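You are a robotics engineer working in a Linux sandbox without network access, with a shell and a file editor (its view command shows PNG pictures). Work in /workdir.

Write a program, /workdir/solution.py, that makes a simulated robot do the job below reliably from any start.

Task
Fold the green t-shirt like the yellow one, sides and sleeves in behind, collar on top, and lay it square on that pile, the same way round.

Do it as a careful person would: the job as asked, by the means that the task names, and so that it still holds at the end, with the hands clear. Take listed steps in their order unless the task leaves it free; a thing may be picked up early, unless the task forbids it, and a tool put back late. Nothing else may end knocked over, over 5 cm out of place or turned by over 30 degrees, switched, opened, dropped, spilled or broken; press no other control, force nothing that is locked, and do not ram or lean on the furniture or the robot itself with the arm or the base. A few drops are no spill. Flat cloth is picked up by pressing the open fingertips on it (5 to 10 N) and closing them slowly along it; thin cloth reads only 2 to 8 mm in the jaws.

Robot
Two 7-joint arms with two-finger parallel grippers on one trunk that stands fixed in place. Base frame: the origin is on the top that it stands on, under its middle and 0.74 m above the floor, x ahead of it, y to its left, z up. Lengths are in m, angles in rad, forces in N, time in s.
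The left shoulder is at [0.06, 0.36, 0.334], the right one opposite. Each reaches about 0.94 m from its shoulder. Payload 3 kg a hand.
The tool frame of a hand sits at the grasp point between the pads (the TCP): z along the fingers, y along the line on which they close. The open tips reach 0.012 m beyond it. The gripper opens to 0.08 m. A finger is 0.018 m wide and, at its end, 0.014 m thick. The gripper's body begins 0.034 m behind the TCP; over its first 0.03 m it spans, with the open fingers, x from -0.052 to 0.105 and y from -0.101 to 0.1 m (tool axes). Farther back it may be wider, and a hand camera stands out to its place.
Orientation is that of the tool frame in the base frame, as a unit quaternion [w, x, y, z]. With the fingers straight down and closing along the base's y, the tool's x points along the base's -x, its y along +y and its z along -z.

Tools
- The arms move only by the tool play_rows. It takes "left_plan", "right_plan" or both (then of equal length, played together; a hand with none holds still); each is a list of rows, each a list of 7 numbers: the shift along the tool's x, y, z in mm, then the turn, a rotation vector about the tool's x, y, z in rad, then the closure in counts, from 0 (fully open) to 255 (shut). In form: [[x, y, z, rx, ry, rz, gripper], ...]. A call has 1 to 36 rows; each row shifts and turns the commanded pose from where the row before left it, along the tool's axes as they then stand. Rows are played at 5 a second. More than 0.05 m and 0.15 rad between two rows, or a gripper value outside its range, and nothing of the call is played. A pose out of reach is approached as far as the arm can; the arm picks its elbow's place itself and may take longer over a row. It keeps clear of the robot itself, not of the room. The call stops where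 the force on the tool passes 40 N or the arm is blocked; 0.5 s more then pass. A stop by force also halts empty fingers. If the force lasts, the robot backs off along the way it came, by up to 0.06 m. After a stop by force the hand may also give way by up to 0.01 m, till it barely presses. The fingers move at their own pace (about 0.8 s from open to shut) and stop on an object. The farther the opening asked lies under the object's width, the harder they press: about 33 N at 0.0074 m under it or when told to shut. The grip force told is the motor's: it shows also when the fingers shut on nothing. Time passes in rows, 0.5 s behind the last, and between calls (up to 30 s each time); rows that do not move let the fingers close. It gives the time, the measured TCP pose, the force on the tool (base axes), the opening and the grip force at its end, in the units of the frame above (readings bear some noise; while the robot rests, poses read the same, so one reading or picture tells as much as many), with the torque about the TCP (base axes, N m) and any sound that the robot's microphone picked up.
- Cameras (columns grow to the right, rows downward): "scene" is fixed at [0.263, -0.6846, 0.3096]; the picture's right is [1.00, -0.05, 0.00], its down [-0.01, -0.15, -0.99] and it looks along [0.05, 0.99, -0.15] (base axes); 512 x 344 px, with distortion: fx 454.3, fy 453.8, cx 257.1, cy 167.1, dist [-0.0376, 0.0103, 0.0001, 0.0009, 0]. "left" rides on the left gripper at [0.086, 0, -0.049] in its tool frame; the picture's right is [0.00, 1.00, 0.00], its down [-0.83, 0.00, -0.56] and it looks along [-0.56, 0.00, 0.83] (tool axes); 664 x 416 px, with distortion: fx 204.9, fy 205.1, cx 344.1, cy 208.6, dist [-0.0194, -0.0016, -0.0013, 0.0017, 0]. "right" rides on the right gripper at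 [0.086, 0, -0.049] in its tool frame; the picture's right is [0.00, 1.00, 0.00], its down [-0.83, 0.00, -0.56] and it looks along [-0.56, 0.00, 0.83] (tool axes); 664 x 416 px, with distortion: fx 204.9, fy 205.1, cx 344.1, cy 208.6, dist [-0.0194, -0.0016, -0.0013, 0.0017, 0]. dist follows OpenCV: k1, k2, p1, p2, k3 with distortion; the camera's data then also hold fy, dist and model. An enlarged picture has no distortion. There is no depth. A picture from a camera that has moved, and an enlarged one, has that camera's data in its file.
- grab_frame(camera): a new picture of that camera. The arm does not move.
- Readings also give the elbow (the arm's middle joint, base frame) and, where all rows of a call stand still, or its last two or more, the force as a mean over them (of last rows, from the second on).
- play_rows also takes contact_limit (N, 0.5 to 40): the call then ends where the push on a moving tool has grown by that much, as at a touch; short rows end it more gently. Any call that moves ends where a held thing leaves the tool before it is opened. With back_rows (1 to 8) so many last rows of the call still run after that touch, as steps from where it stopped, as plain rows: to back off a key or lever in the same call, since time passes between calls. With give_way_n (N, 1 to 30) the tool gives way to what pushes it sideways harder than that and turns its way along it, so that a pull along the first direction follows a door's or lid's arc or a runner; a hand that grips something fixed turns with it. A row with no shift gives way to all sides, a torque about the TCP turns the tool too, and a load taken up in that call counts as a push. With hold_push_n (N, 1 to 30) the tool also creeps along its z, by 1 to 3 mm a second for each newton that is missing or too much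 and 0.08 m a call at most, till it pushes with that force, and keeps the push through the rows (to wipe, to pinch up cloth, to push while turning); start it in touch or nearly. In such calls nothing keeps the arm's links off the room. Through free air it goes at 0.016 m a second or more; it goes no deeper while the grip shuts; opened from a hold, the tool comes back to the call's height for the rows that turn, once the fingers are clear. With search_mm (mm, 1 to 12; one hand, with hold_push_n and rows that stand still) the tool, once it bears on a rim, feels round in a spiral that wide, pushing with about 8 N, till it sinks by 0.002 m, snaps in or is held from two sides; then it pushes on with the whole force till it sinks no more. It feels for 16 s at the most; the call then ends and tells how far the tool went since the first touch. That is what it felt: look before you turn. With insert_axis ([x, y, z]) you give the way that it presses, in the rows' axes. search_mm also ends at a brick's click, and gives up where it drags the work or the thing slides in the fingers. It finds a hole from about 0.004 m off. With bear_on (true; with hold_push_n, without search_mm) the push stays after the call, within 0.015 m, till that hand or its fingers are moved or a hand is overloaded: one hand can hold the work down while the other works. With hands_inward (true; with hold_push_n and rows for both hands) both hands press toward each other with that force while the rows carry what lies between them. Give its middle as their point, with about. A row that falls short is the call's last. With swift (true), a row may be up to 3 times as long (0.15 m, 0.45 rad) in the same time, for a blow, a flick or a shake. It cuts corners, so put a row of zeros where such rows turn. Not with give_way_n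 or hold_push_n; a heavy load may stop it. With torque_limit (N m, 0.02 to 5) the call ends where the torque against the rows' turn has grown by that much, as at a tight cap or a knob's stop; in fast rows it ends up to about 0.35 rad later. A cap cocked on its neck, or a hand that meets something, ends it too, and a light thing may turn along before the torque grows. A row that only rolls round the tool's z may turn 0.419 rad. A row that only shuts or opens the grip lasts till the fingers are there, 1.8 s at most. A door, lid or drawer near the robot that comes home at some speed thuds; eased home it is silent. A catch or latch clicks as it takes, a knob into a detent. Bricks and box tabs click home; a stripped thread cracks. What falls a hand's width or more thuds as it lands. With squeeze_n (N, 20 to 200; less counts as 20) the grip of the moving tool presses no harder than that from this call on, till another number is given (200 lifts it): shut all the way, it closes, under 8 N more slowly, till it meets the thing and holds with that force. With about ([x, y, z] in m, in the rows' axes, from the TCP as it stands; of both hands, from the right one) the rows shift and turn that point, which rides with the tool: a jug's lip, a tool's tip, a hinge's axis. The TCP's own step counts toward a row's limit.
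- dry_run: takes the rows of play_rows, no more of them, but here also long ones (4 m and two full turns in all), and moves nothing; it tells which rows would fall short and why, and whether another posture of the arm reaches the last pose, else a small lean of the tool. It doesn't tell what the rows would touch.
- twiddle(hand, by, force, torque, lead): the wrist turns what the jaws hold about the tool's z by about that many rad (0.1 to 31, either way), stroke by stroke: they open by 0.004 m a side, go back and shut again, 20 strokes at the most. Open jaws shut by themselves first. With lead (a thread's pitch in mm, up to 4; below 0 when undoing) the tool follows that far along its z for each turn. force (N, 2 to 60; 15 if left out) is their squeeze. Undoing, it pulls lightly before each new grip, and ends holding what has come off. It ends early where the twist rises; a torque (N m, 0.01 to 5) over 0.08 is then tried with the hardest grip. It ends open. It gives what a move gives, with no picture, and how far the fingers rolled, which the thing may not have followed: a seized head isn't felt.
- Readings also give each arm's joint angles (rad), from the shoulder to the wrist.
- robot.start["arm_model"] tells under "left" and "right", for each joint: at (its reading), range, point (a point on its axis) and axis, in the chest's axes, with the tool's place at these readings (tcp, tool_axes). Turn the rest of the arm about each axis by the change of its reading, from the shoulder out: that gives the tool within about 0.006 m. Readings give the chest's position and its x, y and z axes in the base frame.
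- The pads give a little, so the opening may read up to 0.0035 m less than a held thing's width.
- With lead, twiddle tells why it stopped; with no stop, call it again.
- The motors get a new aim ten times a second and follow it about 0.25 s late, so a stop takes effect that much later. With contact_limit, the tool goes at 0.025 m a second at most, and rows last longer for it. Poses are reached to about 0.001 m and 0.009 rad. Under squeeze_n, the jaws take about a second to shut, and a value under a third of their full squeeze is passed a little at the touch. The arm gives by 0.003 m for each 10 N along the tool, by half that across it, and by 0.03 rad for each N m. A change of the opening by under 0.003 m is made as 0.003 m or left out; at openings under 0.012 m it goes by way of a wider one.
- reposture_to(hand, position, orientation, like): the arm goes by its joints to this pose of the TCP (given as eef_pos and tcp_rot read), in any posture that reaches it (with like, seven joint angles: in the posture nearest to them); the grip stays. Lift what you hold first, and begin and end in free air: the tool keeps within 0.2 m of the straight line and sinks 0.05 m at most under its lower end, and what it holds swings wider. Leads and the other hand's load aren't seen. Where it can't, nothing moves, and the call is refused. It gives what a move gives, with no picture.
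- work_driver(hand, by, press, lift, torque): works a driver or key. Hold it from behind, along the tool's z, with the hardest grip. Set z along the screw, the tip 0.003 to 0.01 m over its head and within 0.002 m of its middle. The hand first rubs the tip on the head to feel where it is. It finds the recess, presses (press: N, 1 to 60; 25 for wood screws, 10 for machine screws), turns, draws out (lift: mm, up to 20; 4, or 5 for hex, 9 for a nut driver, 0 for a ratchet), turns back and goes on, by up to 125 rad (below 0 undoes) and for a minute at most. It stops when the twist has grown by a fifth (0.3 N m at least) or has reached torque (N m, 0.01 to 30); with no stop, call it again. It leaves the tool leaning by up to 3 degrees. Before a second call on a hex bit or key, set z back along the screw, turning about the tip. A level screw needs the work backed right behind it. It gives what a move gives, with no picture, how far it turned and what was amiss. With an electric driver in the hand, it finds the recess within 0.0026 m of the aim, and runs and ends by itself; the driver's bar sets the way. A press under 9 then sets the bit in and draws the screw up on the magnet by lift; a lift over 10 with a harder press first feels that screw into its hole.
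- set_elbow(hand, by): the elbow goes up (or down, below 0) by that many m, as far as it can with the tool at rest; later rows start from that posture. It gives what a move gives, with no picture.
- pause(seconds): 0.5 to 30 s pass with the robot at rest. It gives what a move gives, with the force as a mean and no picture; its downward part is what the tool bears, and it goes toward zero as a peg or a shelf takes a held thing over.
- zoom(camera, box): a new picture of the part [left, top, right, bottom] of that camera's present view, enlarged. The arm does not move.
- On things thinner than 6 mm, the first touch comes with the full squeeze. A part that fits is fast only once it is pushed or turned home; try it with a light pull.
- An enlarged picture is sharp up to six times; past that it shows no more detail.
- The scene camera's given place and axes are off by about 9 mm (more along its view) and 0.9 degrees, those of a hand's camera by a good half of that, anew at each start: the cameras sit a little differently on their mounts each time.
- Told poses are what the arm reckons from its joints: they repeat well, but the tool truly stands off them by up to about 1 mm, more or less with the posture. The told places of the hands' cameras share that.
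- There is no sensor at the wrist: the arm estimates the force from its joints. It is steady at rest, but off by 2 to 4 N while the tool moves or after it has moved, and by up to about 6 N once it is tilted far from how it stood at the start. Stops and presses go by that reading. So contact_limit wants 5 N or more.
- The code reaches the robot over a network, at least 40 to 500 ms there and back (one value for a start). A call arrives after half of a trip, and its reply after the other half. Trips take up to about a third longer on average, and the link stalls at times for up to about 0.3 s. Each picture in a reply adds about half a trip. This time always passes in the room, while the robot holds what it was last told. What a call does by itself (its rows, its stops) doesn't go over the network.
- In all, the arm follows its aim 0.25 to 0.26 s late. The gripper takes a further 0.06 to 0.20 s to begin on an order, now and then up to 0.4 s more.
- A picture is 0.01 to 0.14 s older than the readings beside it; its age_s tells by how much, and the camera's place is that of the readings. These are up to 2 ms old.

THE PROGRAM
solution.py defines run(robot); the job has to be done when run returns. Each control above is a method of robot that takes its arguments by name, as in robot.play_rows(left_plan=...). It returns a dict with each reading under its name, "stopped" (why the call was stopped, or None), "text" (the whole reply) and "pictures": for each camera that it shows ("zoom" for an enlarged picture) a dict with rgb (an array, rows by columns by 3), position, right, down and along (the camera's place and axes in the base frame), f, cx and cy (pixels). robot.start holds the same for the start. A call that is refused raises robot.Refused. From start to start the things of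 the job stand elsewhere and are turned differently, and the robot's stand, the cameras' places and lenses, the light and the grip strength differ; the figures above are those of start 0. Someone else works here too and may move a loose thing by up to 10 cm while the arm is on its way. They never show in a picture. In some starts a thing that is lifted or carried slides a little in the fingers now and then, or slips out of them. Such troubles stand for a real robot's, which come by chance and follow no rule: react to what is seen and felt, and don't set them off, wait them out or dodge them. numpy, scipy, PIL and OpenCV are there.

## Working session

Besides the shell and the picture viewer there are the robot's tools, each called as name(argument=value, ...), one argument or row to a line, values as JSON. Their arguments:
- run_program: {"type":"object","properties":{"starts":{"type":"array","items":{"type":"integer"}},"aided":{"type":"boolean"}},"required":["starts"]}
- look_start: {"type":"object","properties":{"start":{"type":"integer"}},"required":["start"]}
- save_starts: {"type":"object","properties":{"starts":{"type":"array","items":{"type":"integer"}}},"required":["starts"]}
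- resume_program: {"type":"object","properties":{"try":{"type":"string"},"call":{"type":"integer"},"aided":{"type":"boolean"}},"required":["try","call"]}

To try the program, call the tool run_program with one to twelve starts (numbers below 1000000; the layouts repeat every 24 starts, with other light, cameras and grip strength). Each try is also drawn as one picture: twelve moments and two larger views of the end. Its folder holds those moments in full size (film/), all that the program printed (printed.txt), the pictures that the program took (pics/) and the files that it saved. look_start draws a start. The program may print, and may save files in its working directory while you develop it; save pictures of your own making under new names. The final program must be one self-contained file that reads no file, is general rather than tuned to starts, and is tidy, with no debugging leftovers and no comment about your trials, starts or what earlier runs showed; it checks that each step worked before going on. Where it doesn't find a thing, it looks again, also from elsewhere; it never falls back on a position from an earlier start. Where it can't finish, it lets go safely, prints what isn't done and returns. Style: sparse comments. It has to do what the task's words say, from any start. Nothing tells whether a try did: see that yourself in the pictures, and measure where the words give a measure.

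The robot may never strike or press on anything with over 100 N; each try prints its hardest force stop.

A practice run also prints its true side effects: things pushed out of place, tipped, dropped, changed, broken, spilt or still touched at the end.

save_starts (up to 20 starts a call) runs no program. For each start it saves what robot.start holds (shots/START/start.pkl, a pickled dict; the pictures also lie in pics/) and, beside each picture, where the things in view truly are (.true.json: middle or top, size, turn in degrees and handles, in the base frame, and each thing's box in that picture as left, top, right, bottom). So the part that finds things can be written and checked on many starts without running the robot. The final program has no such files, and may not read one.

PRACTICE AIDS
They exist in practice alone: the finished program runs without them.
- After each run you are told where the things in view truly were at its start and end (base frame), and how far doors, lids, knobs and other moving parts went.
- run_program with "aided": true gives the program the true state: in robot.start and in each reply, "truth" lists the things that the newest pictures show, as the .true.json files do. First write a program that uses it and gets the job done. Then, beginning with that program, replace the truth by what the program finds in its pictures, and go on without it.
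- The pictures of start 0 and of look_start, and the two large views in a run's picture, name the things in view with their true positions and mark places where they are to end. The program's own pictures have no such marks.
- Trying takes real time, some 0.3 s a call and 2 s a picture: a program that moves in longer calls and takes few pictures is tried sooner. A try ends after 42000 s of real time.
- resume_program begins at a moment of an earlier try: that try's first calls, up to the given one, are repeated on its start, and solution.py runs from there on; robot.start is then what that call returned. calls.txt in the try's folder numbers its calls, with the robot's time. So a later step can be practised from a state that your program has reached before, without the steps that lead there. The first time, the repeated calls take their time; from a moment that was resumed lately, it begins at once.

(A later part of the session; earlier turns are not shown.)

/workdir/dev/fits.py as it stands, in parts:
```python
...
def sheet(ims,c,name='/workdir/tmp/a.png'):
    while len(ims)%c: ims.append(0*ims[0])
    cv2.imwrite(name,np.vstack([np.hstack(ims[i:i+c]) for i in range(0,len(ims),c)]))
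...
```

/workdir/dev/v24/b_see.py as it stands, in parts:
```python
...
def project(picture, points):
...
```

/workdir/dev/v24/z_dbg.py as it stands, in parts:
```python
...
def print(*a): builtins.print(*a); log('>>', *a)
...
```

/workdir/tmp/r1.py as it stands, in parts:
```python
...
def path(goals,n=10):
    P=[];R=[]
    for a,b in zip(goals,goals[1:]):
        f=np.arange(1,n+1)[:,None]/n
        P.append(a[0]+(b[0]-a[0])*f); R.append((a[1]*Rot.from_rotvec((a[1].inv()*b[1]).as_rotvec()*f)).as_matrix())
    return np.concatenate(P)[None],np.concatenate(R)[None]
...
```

run_program(
  starts=[72,74,76,77,81,83,86,88,90,91,93,103],
  aided=false,
)

```text
start 72: the program ran to its end; ended at 317 s after 94 calls; force stops 4, the hardest at 63 N; side effects: none; picture: runs/024_start72/film.png
truly, at the start (base frame, m): green t-shirt middle [0.217, 0.018, 0.022], its own corners (two of the hem, then the upper outer ends) [[0.268, 0.04, 0.003], [0.212, 0.013, 0.002], [0.185, 0.081, 0.001], [0.258, -0.098, 0.002]], the middle of its top edge [0.17, -0.016, 0.002], 22% lying open; folded yellow t-shirt middle [0.319, 0.435, 0.031], turned 91.0 degrees; folded cream t-shirt middle [0.32, 0.443, 0.01], turned 89.0 degrees
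truly, at the end (base frame, m): green t-shirt middle [0.332, 0.438, 0.056], its own corners (two of the hem, then the upper outer ends) [[0.262, 0.404, 0.044], [0.233, 0.5, 0.048], [0.298, 0.431, 0.047], [0.281, 0.493, 0.062]], the middle of its top edge [0.222, 0.439, 0.043], 26% lying open; folded yellow t-shirt middle [0.318, 0.435, 0.031], turned 91.0 degrees; folded cream t-shirt middle [0.319, 0.443, 0.01], turned 89.0 degrees
drawing the shirt out by its tips
hanging the shirt by its top
hanging the shirt by its hem
folding the first side behind
folding the second side behind
folding the shirt across and onto the pile
done: the shirt lies folded on the pile

start 74: the program ran to its end; ended at 283 s after 96 calls; force stops 3, the hardest at 51 N; side effects: none; picture: runs/024_start74/film.png
truly, at the start (base frame, m): green t-shirt middle [0.321, 0.067, 0.022], its own corners (two of the hem, then the upper outer ends) [[0.362, 0.105, 0.003], [0.319, 0.061, 0.002], [0.271, 0.116, 0.001], [0.398, -0.029, 0.002]], the middle of its top edge [0.288, 0.02, 0.002], 22% lying open; folded yellow t-shirt middle [0.319, 0.435, 0.031], turned 91.0 degrees; folded cream t-shirt middle [0.32, 0.444, 0.01], turned 89.0 degrees
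truly, at the end (base frame, m): green t-shirt middle [0.336, 0.433, 0.056], its own corners (two of the hem, then the upper outer ends) [[0.254, 0.36, 0.046], [0.256, 0.477, 0.046], [0.287, 0.422, 0.063], [0.3, 0.386, 0.068]], the middle of its top edge [0.221, 0.441, 0.043], 27% lying open; folded yellow t-shirt middle [0.318, 0.435, 0.031], turned 91.0 degrees; folded cream t-shirt middle [0.319, 0.443, 0.01], turned 89.0 degrees
drawing the shirt out by its tips
hanging the shirt by its top
hanging the shirt by its hem
folding the first side behind
folding the second side behind
folding the shirt across and onto the pile
done: the shirt lies folded on the pile

start 76: the program ran to its end; ended at 312 s after 97 calls; force stops 8, the hardest at 69 N; side effects: none; picture: runs/024_start76/film.png
truly, at the start (base frame, m): green t-shirt middle [0.274, 0.058, 0.022], its own corners (two of the hem, then the upper outer ends) [[0.329, 0.066, 0.003], [0.269, 0.054, 0.002], [0.26, 0.127, 0.001], [0.284, -0.064, 0.002]], the middle of its top edge [0.22, 0.038, 0.002], 22% lying open; folded yellow t-shirt middle [0.319, 0.435, 0.031], turned 91.0 degrees; folded cream t-shirt middle [0.32, 0.444, 0.01], turned 89.0 degrees
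truly, at the end (base frame, m): green t-shirt middle [0.33, 0.435, 0.057], its own corners (two of the hem, then the upper outer ends) [[0.268, 0.394, 0.043], [0.256, 0.492, 0.044], [0.291, 0.378, 0.068], [0.281, 0.455, 0.055]], the middle of its top edge [0.221, 0.448, 0.046], 26% lying open; folded yellow t-shirt middle [0.319, 0.435, 0.031], turned 91.0 degrees; folded cream t-shirt middle [0.319, 0.443, 0.01], turned 89.0 degrees
drawing the shirt out by its tips
hanging the shirt by its top
hanging the shirt by its hem
folding the first side behind
folding the second side behind
folding the shirt across and onto the pile
done: the shirt lies folded on the pile

start 77: the program ran to its end; ended at 281 s after 94 calls; force stops 3, the hardest at 53 N; side effects: none; picture: runs/024_start77/film.png
truly, at the start (base frame, m): green t-shirt middle [0.297, 0.069, 0.022], its own corners (two of the hem, then the upper outer ends) [[0.344, 0.099, 0.003], [0.294, 0.063, 0.002], [0.256, 0.126, 0.001], [0.356, -0.039, 0.002]], the middle of its top edge [0.256, 0.028, 0.002], 22% lying open; folded yellow t-shirt middle [0.319, 0.435, 0.031], turned 91.0 degrees; folded cream t-shirt middle [0.32, 0.443, 0.01], turned 89.0 degrees
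truly, at the end (base frame, m): green t-shirt middle [0.33, 0.436, 0.054], its own corners (two of the hem, then the upper outer ends) [[0.255, 0.395, 0.046], [0.246, 0.486, 0.046], [0.274, 0.417, 0.058], [0.256, 0.451, 0.059]], the middle of its top edge [0.214, 0.432, 0.043], 28% lying open; folded yellow t-shirt middle [0.319, 0.435, 0.031], turned 91.0 degrees; folded cream t-shirt middle [0.32, 0.443, 0.01], turned 89.0 degrees
drawing the shirt out by its tips
hanging the shirt by its top
hanging the shirt by its hem
folding the first side behind
folding the second side behind
folding the shirt across and onto the pile
done: the shirt lies folded on the pile

start 81: the program ran to its end; ended at 295 s after 92 calls; force stops 1, the hardest at 51 N; side effects: none; picture: runs/024_start81/film.png
truly, at the start (base frame, m): green t-shirt middle [0.22, -0.069, 0.022], its own corners (two of the hem, then the upper outer ends) [[0.264, -0.035, 0.003], [0.217, -0.076, 0.002], [0.174, -0.016, 0.001], [0.289, -0.172, 0.002]], the middle of its top edge [0.183, -0.114, 0.002], 22% lying open
truly, at the end (base frame, m): green t-shirt middle [0.336, 0.34, 0.055], its own corners (two of the hem, then the upper outer ends) [[0.267, 0.319, 0.045], [0.244, 0.385, 0.047], [0.298, 0.361, 0.064], [0.268, 0.359, 0.056]], the middle of its top edge [0.226, 0.344, 0.043], 27% lying open; folded yellow t-shirt middle [0.319, 0.335, 0.031], turned 91.0 degrees; folded cream t-shirt middle [0.319, 0.344, 0.01], turned 89.0 degrees
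drawing the shirt out by its tips
hanging the shirt by its top
hanging the shirt by its hem
folding the first side behind
folding the second side behind
folding the shirt across and onto the pile
done: the shirt lies folded on the pile

start 83: the program ran to its end; ended at 949 s after 331 calls; force stops 1, the hardest at 58 N; side effects: none; picture: runs/024_start83/film.png
truly, at the start (base frame, m): green t-shirt middle [0.323, -0.104, 0.022], its own corners (two of the hem, then the upper outer ends) [[0.376, -0.086, 0.003], [0.319, -0.11, 0.002], [0.296, -0.04, 0.001], [0.356, -0.223, 0.001]], the middle of its top edge [0.274, -0.135, 0.002], 22% lying open; folded yellow t-shirt middle [0.319, 0.335, 0.031], turned 91.0 degrees; folded cream t-shirt middle [0.32, 0.344, 0.01], turned 89.0 degrees
truly, at the end (base frame, m): green t-shirt middle [0.332, 0.34, 0.056], its own corners (two of the hem, then the upper outer ends) [[0.272, 0.3, 0.051], [0.235, 0.394, 0.045], [0.291, 0.316, 0.063], [0.266, 0.37, 0.065]], the middle of its top edge [0.215, 0.341, 0.043], 28% lying open; folded yellow t-shirt middle [0.318, 0.335, 0.031], turned 91.0 degrees; folded cream t-shirt middle [0.319, 0.344, 0.01], turned 89.0 degrees
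drawing the shirt out by its tips
hanging the shirt by its top
hanging the shirt by its hem
folding the first side behind
drawing the shirt out by its tips
hanging the shirt by its hem
drawing the shirt out by its tips
drawing the shirt out by its tips
drawing the shirt out by its tips
drawing the shirt out by its tips
drawing the shirt out by its tips
hanging the shirt by its top
hanging the shirt by its hem
folding the first side behind
folding the second side behind
folding the shirt across and onto the pile
done: the shirt lies folded on the pile

start 86: the program ran to its end; ended at 274 s after 94 calls; force stops 0; side effects: none; picture: runs/024_start86/film.png
truly, at the start (base frame, m): green t-shirt middle [0.294, 0.079, 0.022], its own corners (two of the hem, then the upper outer ends) [[0.341, 0.108, 0.003], [0.291, 0.073, 0.002], [0.253, 0.136, 0.001], [0.352, -0.03, 0.002]], the middle of its top edge [0.253, 0.038, 0.002], 22% lying open; folded yellow t-shirt middle [0.319, 0.435, 0.031], turned 91.0 degrees; folded cream t-shirt middle [0.32, 0.443, 0.01], turned 89.0 degrees
truly, at the end (base frame, m): green t-shirt middle [0.335, 0.432, 0.057], its own corners (two of the hem, then the upper outer ends) [[0.249, 0.388, 0.047], [0.264, 0.45, 0.045], [0.298, 0.411, 0.061], [0.3, 0.379, 0.068]], the middle of its top edge [0.222, 0.433, 0.043], 26% lying open; folded yellow t-shirt middle [0.318, 0.435, 0.031], turned 91.0 degrees; folded cream t-shirt middle [0.319, 0.443, 0.01], turned 89.0 degrees
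drawing the shirt out by its tips
hanging the shirt by its top
hanging the shirt by its hem
folding the first side behind
folding the second side behind
folding the shirt across and onto the pile
done: the shirt lies folded on the pile

start 88: the program ran to its end; ended at 290 s after 95 calls; force stops 0; side effects: none; picture: runs/024_start88/film.png
truly, at the start (base frame, m): green t-shirt middle [0.217, 0.079, 0.022], its own corners (two of the hem, then the upper outer ends) [[0.268, 0.101, 0.003], [0.212, 0.074, 0.002], [0.186, 0.142, 0.001], [0.257, -0.037, 0.002]], the middle of its top edge [0.17, 0.046, 0.002], 22% lying open; folded yellow t-shirt middle [0.319, 0.435, 0.031], turned 91.0 degrees
truly, at the end (base frame, m): green t-shirt middle [0.33, 0.432, 0.056], its own corners (two of the hem, then the upper outer ends) [[0.28, 0.346, 0.05], [0.259, 0.468, 0.048], [0.266, 0.403, 0.059], [0.28, 0.405, 0.06]], the middle of its top edge [0.198, 0.436, 0.037], 29% lying open; folded yellow t-shirt middle [0.318, 0.44, 0.031], turned 91.0 degrees; folded cream t-shirt middle [0.319, 0.444, 0.01], turned 89.0 degrees
drawing the shirt out by its tips
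hanging the shirt by its top
hanging the shirt by its hem
folding the first side behind
folding the second side behind
folding the shirt across and onto the pile
done: the shirt lies folded on the pile

start 90: the program ran to its end; ended at 303 s after 93 calls; force stops 5, the hardest at 60 N; side effects: none; picture: runs/024_start90/film.png
truly, at the start (base frame, m): green t-shirt middle [0.27, -0.004, 0.022], its own corners (two of the hem, then the upper outer ends) [[0.326, -0.003, 0.003], [0.264, -0.008, 0.002], [0.265, 0.066, 0.001], [0.265, -0.127, 0.002]], the middle of its top edge [0.214, -0.018, 0.002], 22% lying open; folded yellow t-shirt middle [0.319, 0.435, 0.031], turned 91.0 degrees; folded cream t-shirt middle [0.32, 0.443, 0.01], turned 89.0 degrees
truly, at the end (base frame, m): green t-shirt middle [0.335, 0.434, 0.055], its own corners (two of the hem, then the upper outer ends) [[0.274, 0.344, 0.056], [0.29, 0.478, 0.055], [0.279, 0.405, 0.054], [0.292, 0.424, 0.065]], the middle of its top edge [0.205, 0.444, 0.043], 30% lying open; folded yellow t-shirt middle [0.319, 0.435, 0.031], turned 91.0 degrees; folded cream t-shirt middle [0.32, 0.443, 0.01], turned 89.0 degrees
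drawing the shirt out by its tips
hanging the shirt by its top
hanging the shirt by its hem
folding the first side behind
folding the second side behind
folding the shirt across and onto the pile
done: the shirt lies folded on the pile

start 91: the program ran to its end; ended at 303 s after 88 calls; force stops 0; side effects: none; picture: runs/024_start91/film.png
truly, at the start (base frame, m): green t-shirt middle [0.198, 0.065, 0.022], its own corners (two of the hem, then the upper outer ends) [[0.253, 0.066, 0.003], [0.191, 0.061, 0.002], [0.192, 0.135, 0.001], [0.192, -0.058, 0.002]], the middle of its top edge [0.141, 0.051, 0.002], 22% lying open; folded yellow t-shirt middle [0.319, 0.435, 0.031], turned 91.0 degrees; folded cream t-shirt middle [0.32, 0.443, 0.01], turned 89.0 degrees
truly, at the end (base frame, m): green t-shirt middle [0.334, 0.431, 0.055], its own corners (two of the hem, then the upper outer ends) [[0.266, 0.36, 0.046], [0.268, 0.461, 0.045], [0.268, 0.377, 0.053], [0.287, 0.427, 0.054]], the middle of its top edge [0.211, 0.435, 0.043], 29% lying open; folded yellow t-shirt middle [0.319, 0.435, 0.031], turned 91.0 degrees; folded cream t-shirt middle [0.319, 0.443, 0.01], turned 89.0 degrees
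drawing the shirt out by its tips
hanging the shirt by its top
hanging the shirt by its hem
folding the first side behind
folding the second side behind
folding the shirt across and onto the pile
done: the shirt lies folded on the pile

start 93: the program ran to its end; ended at 255 s after 91 calls; force stops 1, the hardest at 53 N; side effects: none; picture: runs/024_start93/film.png
truly, at the start (base frame, m): green t-shirt middle [0.26, -0.08, 0.022], its own corners (two of the hem, then the upper outer ends) [[0.31, -0.055, 0.003], [0.256, -0.086, 0.002], [0.226, -0.018, 0.001], [0.307, -0.194, 0.002]], the middle of its top edge [0.215, -0.116, 0.002], 22% lying open; folded yellow t-shirt middle [0.319, 0.335, 0.031], turned 91.0 degrees
truly, at the end (base frame, m): green t-shirt middle [0.327, 0.343, 0.055], its own corners (two of the hem, then the upper outer ends) [[0.244, 0.281, 0.051], [0.238, 0.389, 0.051], [0.305, 0.352, 0.062], [0.278, 0.381, 0.067]], the middle of its top edge [0.213, 0.348, 0.043], 28% lying open; folded yellow t-shirt middle [0.318, 0.335, 0.031], turned 91.0 degrees; folded cream t-shirt middle [0.319, 0.344, 0.01], turned 89.0 degrees
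drawing the shirt out by its tips
hanging the shirt by its top
hanging the shirt by its hem
folding the first side behind
folding the second side behind
folding the shirt across and onto the pile
done: the shirt lies folded on the pile

start 103: the program ran to its end; ended at 290 s after 90 calls; force stops 0; side effects: none; picture: runs/024_start103/film.png
truly, at the start (base frame, m): green t-shirt middle [0.251, 0.119, 0.022], its own corners (two of the hem, then the upper outer ends) [[0.301, 0.144, 0.003], [0.247, 0.113, 0.002], [0.216, 0.18, 0.001], [0.299, 0.006, 0.002]], the middle of its top edge [0.206, 0.083, 0.002], 22% lying open; folded yellow t-shirt middle [0.319, 0.535, 0.031], turned 91.0 degrees; folded cream t-shirt middle [0.32, 0.543, 0.01], turned 89.0 degrees
truly, at the end (base frame, m): green t-shirt middle [0.336, 0.534, 0.056], its own corners (two of the hem, then the upper outer ends) [[0.265, 0.503, 0.043], [0.267, 0.586, 0.044], [0.288, 0.486, 0.07], [0.293, 0.537, 0.066]], the middle of its top edge [0.218, 0.529, 0.043], 27% lying open; folded yellow t-shirt middle [0.319, 0.535, 0.031], turned 91.0 degrees; folded cream t-shirt middle [0.32, 0.543, 0.01], turned 89.0 degrees
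drawing the shirt out by its tips
hanging the shirt by its top
hanging the shirt by its hem
folding the first side behind
folding the second side behind
folding the shirt across and onto the pile
done: the shirt lies folded on the pile
```

```bash
cd /workdir; md5sum solution.py; ls runs/024_start72 runs/024_start72/pics runs/024_start72/film; f=$(ls runs/024_start72/pics/*.json | tail -1); cat $f | head -c 900; echo; tail -5 runs/024_start72/calls.txt | cut -c1-200
```

```text
d7699c6e71e8c20c8a536a65c7060e1d  solution.py
runs/024_start72:
calls.txt
film
film.png
pics
printed.txt
solution.py

runs/024_start72/film:
00_0s.png
01_18s.png
02_36s.png
03_60s.png
04_82s.png
05_106s.png
06_121s.png
07_152s.png
08_181s.png
09_220s.png
10_271s.png
11_317s.png

runs/024_start72/pics:
000_left.json
000_left.png
000_right.json
000_right.png
000_scene.json
000_scene.png
002_left.json
002_left.png
004_zoom.json
004_zoom.png
007_zoom.json
007_zoom.png
015_zoom.json
015_zoom.png
027_zoom.json
027_zoom.png
039_zoom.json
039_zoom.png
053_zoom.json
053_zoom.png
071_zoom.json
071_zoom.png
084_zoom.json
084_zoom.png
096_zoom.json
096_zoom.png
105_zoom.json
105_zoom.png
108_zoom.json
108_zoom.png
124_zoom.json
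124_zoom.png
{"position": [0.3199, 0.4364, 0.5965], "right": [-0.0001, 1.0, -0.0037], "down": [1.0, 0.0001, 0.0034], "along": [0.0034, -0.0037, -1.0], "f": 434.9, "cx": 334.7, "cy": 234.1, "age_s": 0.031}
90 309.1 s play_rows
91 311.1 s play_rows
92 314.6 s play_rows
93 314.9 s zoom
94 316.4 s play_rows
```

```bash
cd /workdir; md5sum solution.py; wc -l solution.py; ls runs | tail -15; cat dev/pk.py; cat dev/fits.py | head -80
```

```text
d7699c6e71e8c20c8a536a65c7060e1d  solution.py
1379 solution.py
m_start1
m_start11
m_start13
m_start14
m_start15
m_start17
m_start2
m_start22
m_start3
m_start31
m_start4
m_start5
m_start7
m_start8
m_start9
import sys,glob,cv2,numpy as np,pickle
sys.path.insert(0,'/workdir/dev')
from fits import *
# usage: pk.py run_startK/pNN ...  -> packets on the pile
ims=[]
for a in sys.argv[1:]:
    f=glob.glob(f'/workdir/runs/{a}_*.pkl')[0]
    p,t=pickle.load(open(f,'rb')); c=np.array(p['position'][:2]); k=0.00085
    if 'side' in f:
        im=cv2.resize(p['rgb'][:,:,::-1],(377,251)); im=np.vstack([im,np.zeros((126,377,3),np.uint8)])
    else:
        X,Y=np.meshgrid(c[0]+np.arange(-0.16,0.16,k),c[1]+np.arange(-0.16,0.16,k),indexing='ij')
        uv=project(p,np.dstack([X,Y,0*X+0.05])).astype(np.float32); im=cv2.remap(p['rgb'],uv[...,0],uv[...,1],cv2.INTER_CUBIC)[:,:,::-1].copy()
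        cv2.rectangle(im,(int((0.16-0.0945)/k),int((0.16-0.117)/k)),(int((0.16+0.0945)/k),int((0.16+0.112)/k)),(255,255,255),1)
    cv2.putText(im,a.replace('start',''),(4,18),0,0.6,(255,255,255),2); ims.append(im)
sheet(ims,min(4,len(ims)))
import sys,glob,pickle,time
for f in ('a_arms','b_see'): exec(open(f'/workdir/dev/new/{f}.py').read())
def draw(rgb,sh,F,label,t=None,k=0.9):
    im=rgb[:,:,::-1].copy(); px=lambda xy:np.round((np.asarray(xy)-MAP_ORIGIN)/CELL)[...,::-1].astype(np.int32)
    if F:
        cv2.polylines(im,[px(F.frame.table(mirrored(np.r_[TOP_LINE,SIDE_LINE,HEM_LINE])))],True,(255,255,255),1)
    if sh:
        for p in px(sh.print)[::6]: im[p[1],p[0]]=(255,0,0)
    if t:
        for c,col in zip(t['own_corners']+[t['neck']],[(0,0,255),(0,140,255),(255,255,0),(255,100,0),(255,255,255)]): cv2.circle(im,tuple(px(c[:2])),3,col,-1)
    im=cv2.resize(im[40:320,170:490],None,fx=k,fy=k,interpolation=cv2.INTER_AREA)
    for i,l in enumerate(label): cv2.putText(im,l,(3,13+14*i),0,0.42,(255,255,255),1)
    return im
def sheet(ims,c,name='/workdir/tmp/a.png'):
    while len(ims)%c: ims.append(0*ims[0])
    cv2.imwrite(name,np.vstack([np.hstack(ims[i:i+c]) for i in range(0,len(ims),c)]))
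if __name__=='__main__':
    ims=[]
    for f in sum([sorted(glob.glob('/workdir/runs/'+a)) for a in sys.argv[1:]],[]):
        p,t=pickle.load(open(f,'rb')); rgb=plan_view(p,0.005)
        try: sh=Shirt(rgb)
        except Trouble: continue
        if sh.area<0.045: continue
        t0=time.time(); F=Fit(sh)
        ims.append(draw(rgb,sh,F,[f.split('runs/')[1][:-8].replace('start','')+' A%.3f p%.2f'%(sh.area,sh.print_share),'q%.2f t%.2f s%.2f h%.2f c%.2f'%(F.quality,F.top,F.sides,F.hem,F.collar)],t))
    print(time.time()-t0); sheet(ims,5)
```

```bash
cd /workdir; for d in runs/024_start*; do echo $d; ls $d/pics | tail -4 | tr '\n' ' '; echo; done; ls runs/024_start83; cat runs/024_start83/printed.txt
```

```text
runs/024_start103
101_zoom.json 101_zoom.png 118_zoom.json 118_zoom.png 
runs/024_start72
108_zoom.json 108_zoom.png 124_zoom.json 124_zoom.png 
runs/024_start74
103_zoom.json 103_zoom.png 121_zoom.json 121_zoom.png 
runs/024_start76
111_zoom.json 111_zoom.png 127_zoom.json 127_zoom.png 
runs/024_start77
105_zoom.json 105_zoom.png 121_zoom.json 121_zoom.png 
runs/024_start81
105_zoom.json 105_zoom.png 121_zoom.json 121_zoom.png 
runs/024_start83
364_zoom.json 364_zoom.png 379_zoom.json 379_zoom.png 
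runs/024_start86
102_zoom.json 102_zoom.png 119_zoom.json 119_zoom.png 
runs/024_start88
103_zoom.json 103_zoom.png 122_zoom.json 122_zoom.png 
runs/024_start90
104_zoom.json 104_zoom.png 123_zoom.json 123_zoom.png 
runs/024_start91
101_zoom.json 101_zoom.png 117_zoom.json 117_zoom.png 
runs/024_start93
101_zoom.json 101_zoom.png 118_zoom.json 118_zoom.png 
calls.txt
film
film.png
pics
printed.txt
solution.py
drawing the shirt out by its tips
hanging the shirt by its top
hanging the shirt by its hem
folding the first side behind
drawing the shirt out by its tips
hanging the shirt by its hem
drawing the shirt out by its tips
drawing the shirt out by its tips
drawing the shirt out by its tips
drawing the shirt out by its tips
drawing the shirt out by its tips
hanging the shirt by its top
hanging the shirt by its hem
folding the first side behind
folding the second side behind
folding the shirt across and onto the pile
done: the shirt lies folded on the pile
```

```bash
cd /workdir; cat > dev/end.py <<'EOF'
import sys,glob,cv2,json,numpy as np
sys.path.insert(0,'/workdir/dev')
from fits import *
def load(f):
    j=json.load(open(f[:-4]+'.json')); j['rgb']=cv2.imread(f)[:,:,::-1].copy(); return j
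def top(p,z,k=0.0008,h=0.16):
    c=np.array(p['position'][:2])
    X,Y=np.meshgrid(c[0]+np.arange(-h,h,k),c[1]+np.arange(-h,h,k),indexing='ij')
    uv=project(p,np.dstack([X,Y,0*X+z])).astype(np.float32)
    return cv2.remap(p['rgb'],uv[...,0],uv[...,1],cv2.INTER_CUBIC)[:,:,::-1].copy(),X,Y
ims=[]
for d in sys.argv[1:]:
    z=sorted(glob.glob(f'/workdir/runs/{d}/pics/*_zoom.png'))
    a,b=load(z[-2]),load(z[-1])
    ia,X,Y=top(a,0.042); ib,X2,Y2=top(b,0.052)
    def mask(im,lo,hi):
        hsv=cv2.cvtColor(cv2.GaussianBlur(im,(0,0),1),cv2.COLOR_BGR2HSV)
        m=((hsv[...,0]>=lo)&(hsv[...,0]<=hi)&(hsv[...,1]>90)&(hsv[...,2]>30)).astype(np.uint8)
        m=cv2.morphologyEx(m,cv2.MORPH_OPEN,np.ones((3,3),np.uint8))
        n,l,s,_=cv2.connectedComponentsWithStats(m); m=(l==1+np.argmax(s[1:,4])).astype(np.uint8)
        c=max(cv2.findContours(m,cv2.RETR_EXTERNAL,cv2.CHAIN_APPROX_NONE)[0],key=len)
        return c
    cy=mask(ia,20,34); cg=mask(ib,40,90)
    Py=np.c_[X[cy[:,0,1],cy[:,0,0]],Y[cy[:,0,1],cy[:,0,0]]]; Pg=np.c_[X2[cg[:,0,1],cg[:,0,0]],Y2[cg[:,0,1],cg[:,0,0]]]
    lo,hi=Py.min(0),Py.max(0); gl,gh=Pg.min(0),Pg.max(0)
    print(d,'cam dif %.4f'%np.linalg.norm(np.array(a['position'])-b['position']),'yellow',np.round((hi-lo)*1000),'green',np.round((gh-gl)*1000),'beyond lo',np.round((lo-gl)*1000),'hi',np.round((gh-hi)*1000),'fill %.2f'%(cv2.contourArea(cg)*0.0008**2/np.prod(gh-gl)), 'ang %.1f'%((cv2.minAreaRect(cg)[2]+45)%90-45))
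    cv2.polylines(ib,[cy],True,(255,255,255),1)
    cv2.putText(ib,d,(4,18),0,0.6,(255,255,255),2); ims.append(ib)
sheet(ims,min(4,len(ims)))
EOF
python3 dev/end.py $(cd runs; ls -d 024_start*)
```

```text
024_start103 cam dif 0.0025 yellow [217. 179.] green [239. 185.] beyond lo [11.  3.] hi [12.  3.] fill 0.86 ang -2.0
024_start72 cam dif 0.0042 yellow [211. 176.] green [227. 175.] beyond lo [ 4. -4.] hi [12.  3.] fill 0.88 ang -0.4
024_start74 cam dif 0.0025 yellow [214. 176.] green [233. 186.] beyond lo [8. 5.] hi [12.  6.] fill 0.85 ang 0.0
024_start76 cam dif 0.0032 yellow [34. 90.] green [236. 188.] beyond lo [191.  16.] hi [10. 82.] fill 0.86 ang 0.9
024_start77 cam dif 0.0030 yellow [198. 174.] green [242. 198.] beyond lo [29. 15.] hi [16.  8.] fill 0.83 ang -3.4
024_start81 cam dif 0.0030 yellow [145. 135.] green [234. 194.] beyond lo [69.  9.] hi [19. 49.] fill 0.86 ang -1.8
024_start83 cam dif 0.0032 yellow [ 94. 118.] green [238. 192.] beyond lo [81. 14.] hi [63. 59.] fill 0.84 ang -4.8
024_start86 cam dif 0.0023 yellow [210. 174.] green [230. 174.] beyond lo [ 9. -0.] hi [11.  1.] fill 0.87 ang -1.4
024_start88 cam dif 0.0044 yellow [148. 159.] green [254. 182.] beyond lo [87. 10.] hi [18. 13.] fill 0.86 ang -4.4
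024_start90 cam dif 0.0011 yellow [214. 178.] green [256. 198.] beyond lo [21. 15.] hi [21.  4.] fill 0.84 ang -3.1
024_start91 cam dif 0.0044 yellow [216. 179.] green [251. 187.] beyond lo [17.  6.] hi [18.  2.] fill 0.86 ang -5.4
024_start93 cam dif 0.0047 yellow [146. 170.] green [236. 194.] beyond lo [81.  8.] hi [10. 16.] fill 0.86 ang -2.6
```

View /workdir/tmp/a.png

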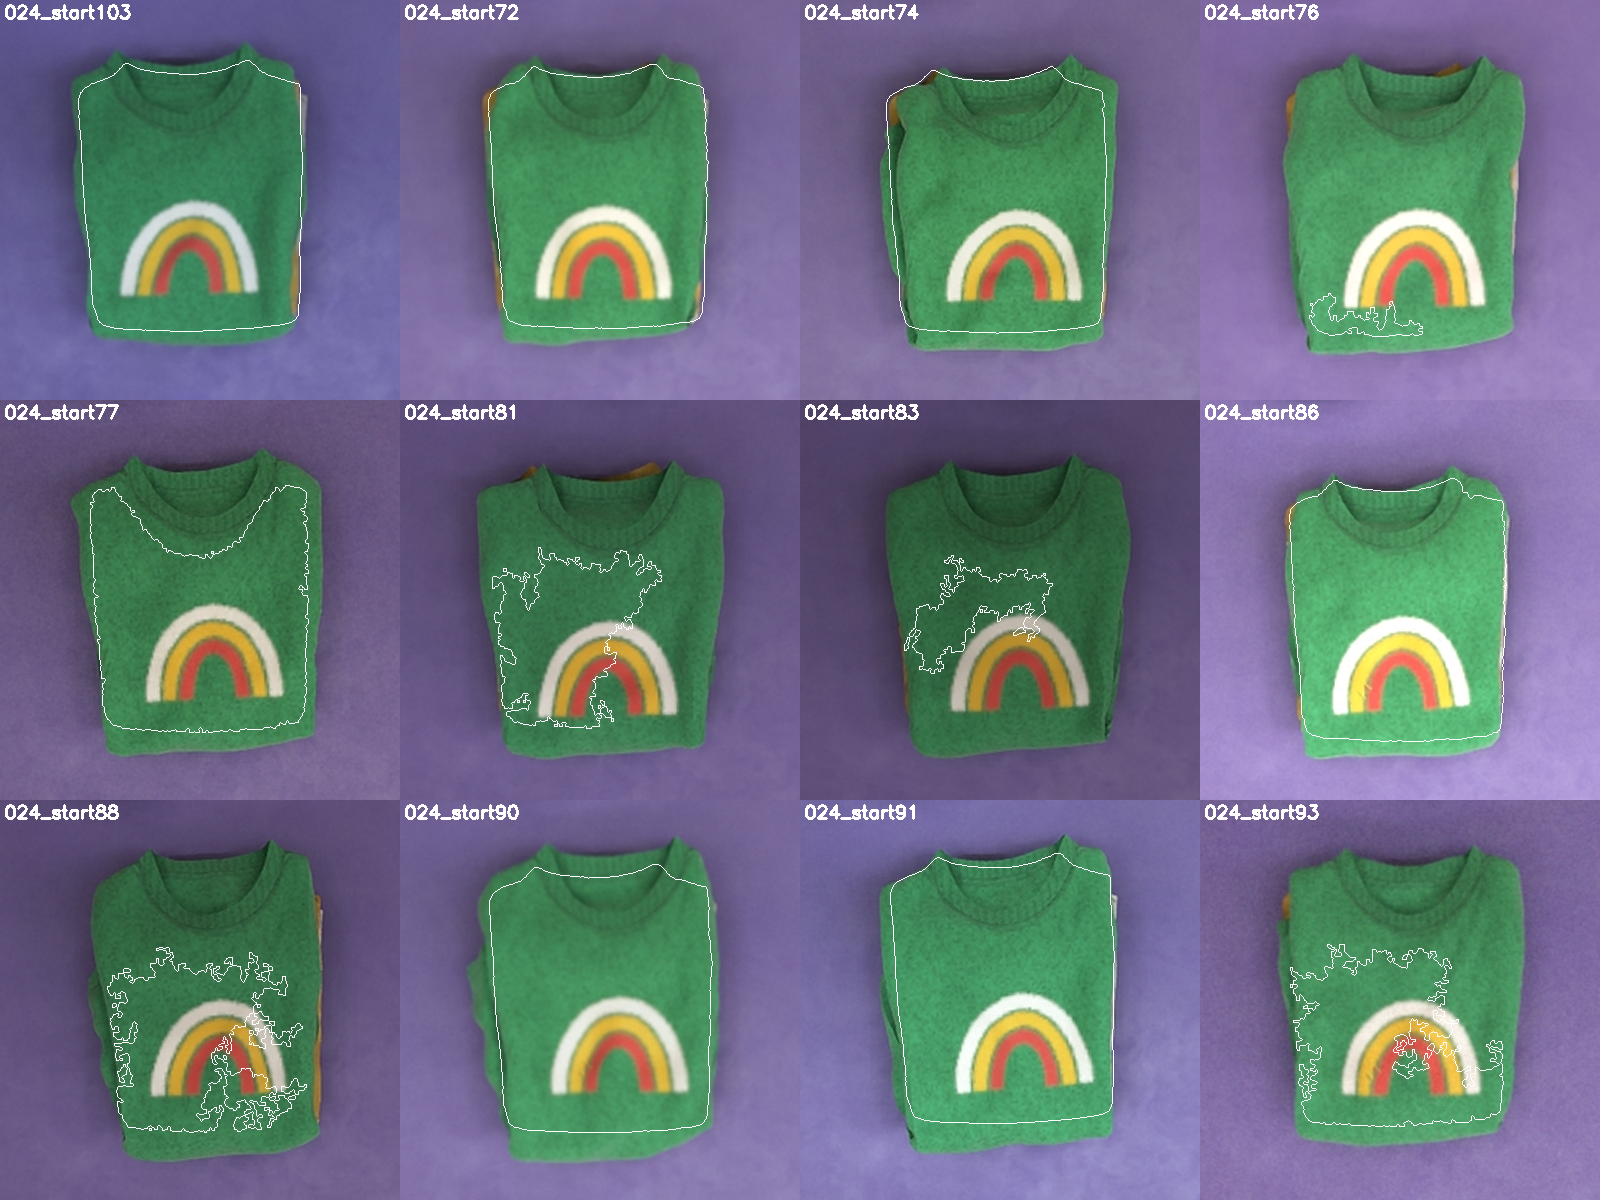

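```bash
cd /workdir; sed -i 's/cy=mask(ia,20,34)/cy=mask(ia,8,34)/' dev/end.py; python3 dev/end.py $(cd runs; ls -d 024_start*); ls runs/024_start90/film; python3 -c "
import cv2,glob
for f in sorted(glob.glob('/workdir/runs/024_start90/film/*'))[-4:]:
    im=cv2.imread(f); print(f, None if im is None else im.shape)
print(cv2.imread('/workdir/runs/024_start90/film.png').shape)"; ls runs/024_start90/pics | tail -12
```

```text
024_start103 cam dif 0.0025 yellow [218. 180.] green [239. 185.] beyond lo [10.  2.] hi [12.  3.] fill 0.86 ang -2.0
024_start72 cam dif 0.0042 yellow [215. 178.] green [227. 175.] beyond lo [ 2. -6.] hi [10.  3.] fill 0.88 ang -0.4
024_start74 cam dif 0.0025 yellow [214. 178.] green [233. 186.] beyond lo [7. 3.] hi [12.  6.] fill 0.85 ang 0.0
024_start76 cam dif 0.0032 yellow [223. 185.] green [236. 188.] beyond lo [ 5. -2.] hi [8. 5.] fill 0.86 ang 0.9
024_start77 cam dif 0.0030 yellow [218. 179.] green [242. 198.] beyond lo [11. 12.] hi [14.  7.] fill 0.83 ang -3.4
024_start81 cam dif 0.0030 yellow [219. 182.] green [234. 194.] beyond lo [-3.  2.] hi [17. 10.] fill 0.86 ang -1.8
024_start83 cam dif 0.0032 yellow [215. 178.] green [238. 192.] beyond lo [8. 1.] hi [15. 12.] fill 0.84 ang -4.8
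024_start86 cam dif 0.0023 yellow [214. 177.] green [230. 174.] beyond lo [ 6. -3.] hi [10.  0.] fill 0.87 ang -1.4
024_start88 cam dif 0.0044 yellow [215. 178.] green [254. 182.] beyond lo [23.  5.] hi [16.  0.] fill 0.86 ang -4.4
024_start90 cam dif 0.0011 yellow [218. 180.] green [256. 198.] beyond lo [19. 13.] hi [19.  4.] fill 0.84 ang -3.1
024_start91 cam dif 0.0044 yellow [217. 180.] green [251. 187.] beyond lo [16.  5.] hi [18.  2.] fill 0.86 ang -5.4
024_start93 cam dif 0.0047 yellow [218. 180.] green [236. 194.] beyond lo [10.  1.] hi [ 7. 13.] fill 0.86 ang -2.6
00_0s.png
01_15s.png
02_43s.png
03_62s.png
04_85s.png
05_101s.png
06_114s.png
07_142s.png
08_179s.png
09_217s.png
10_257s.png
11_303s.png
/workdir/runs/024_start90/film/08_179s.png (400, 640, 3)
/workdir/runs/024_start90/film/09_217s.png (400, 640, 3)
/workdir/runs/024_start90/film/10_257s.png (400, 640, 3)
/workdir/runs/024_start90/film/11_303s.png (400, 640, 3)
(1000, 1280, 3)
065_zoom.json
065_zoom.png
078_zoom.json
078_zoom.png
089_zoom.json
089_zoom.png
101_zoom.json
101_zoom.png
104_zoom.json
104_zoom.png
123_zoom.json
123_zoom.png
```

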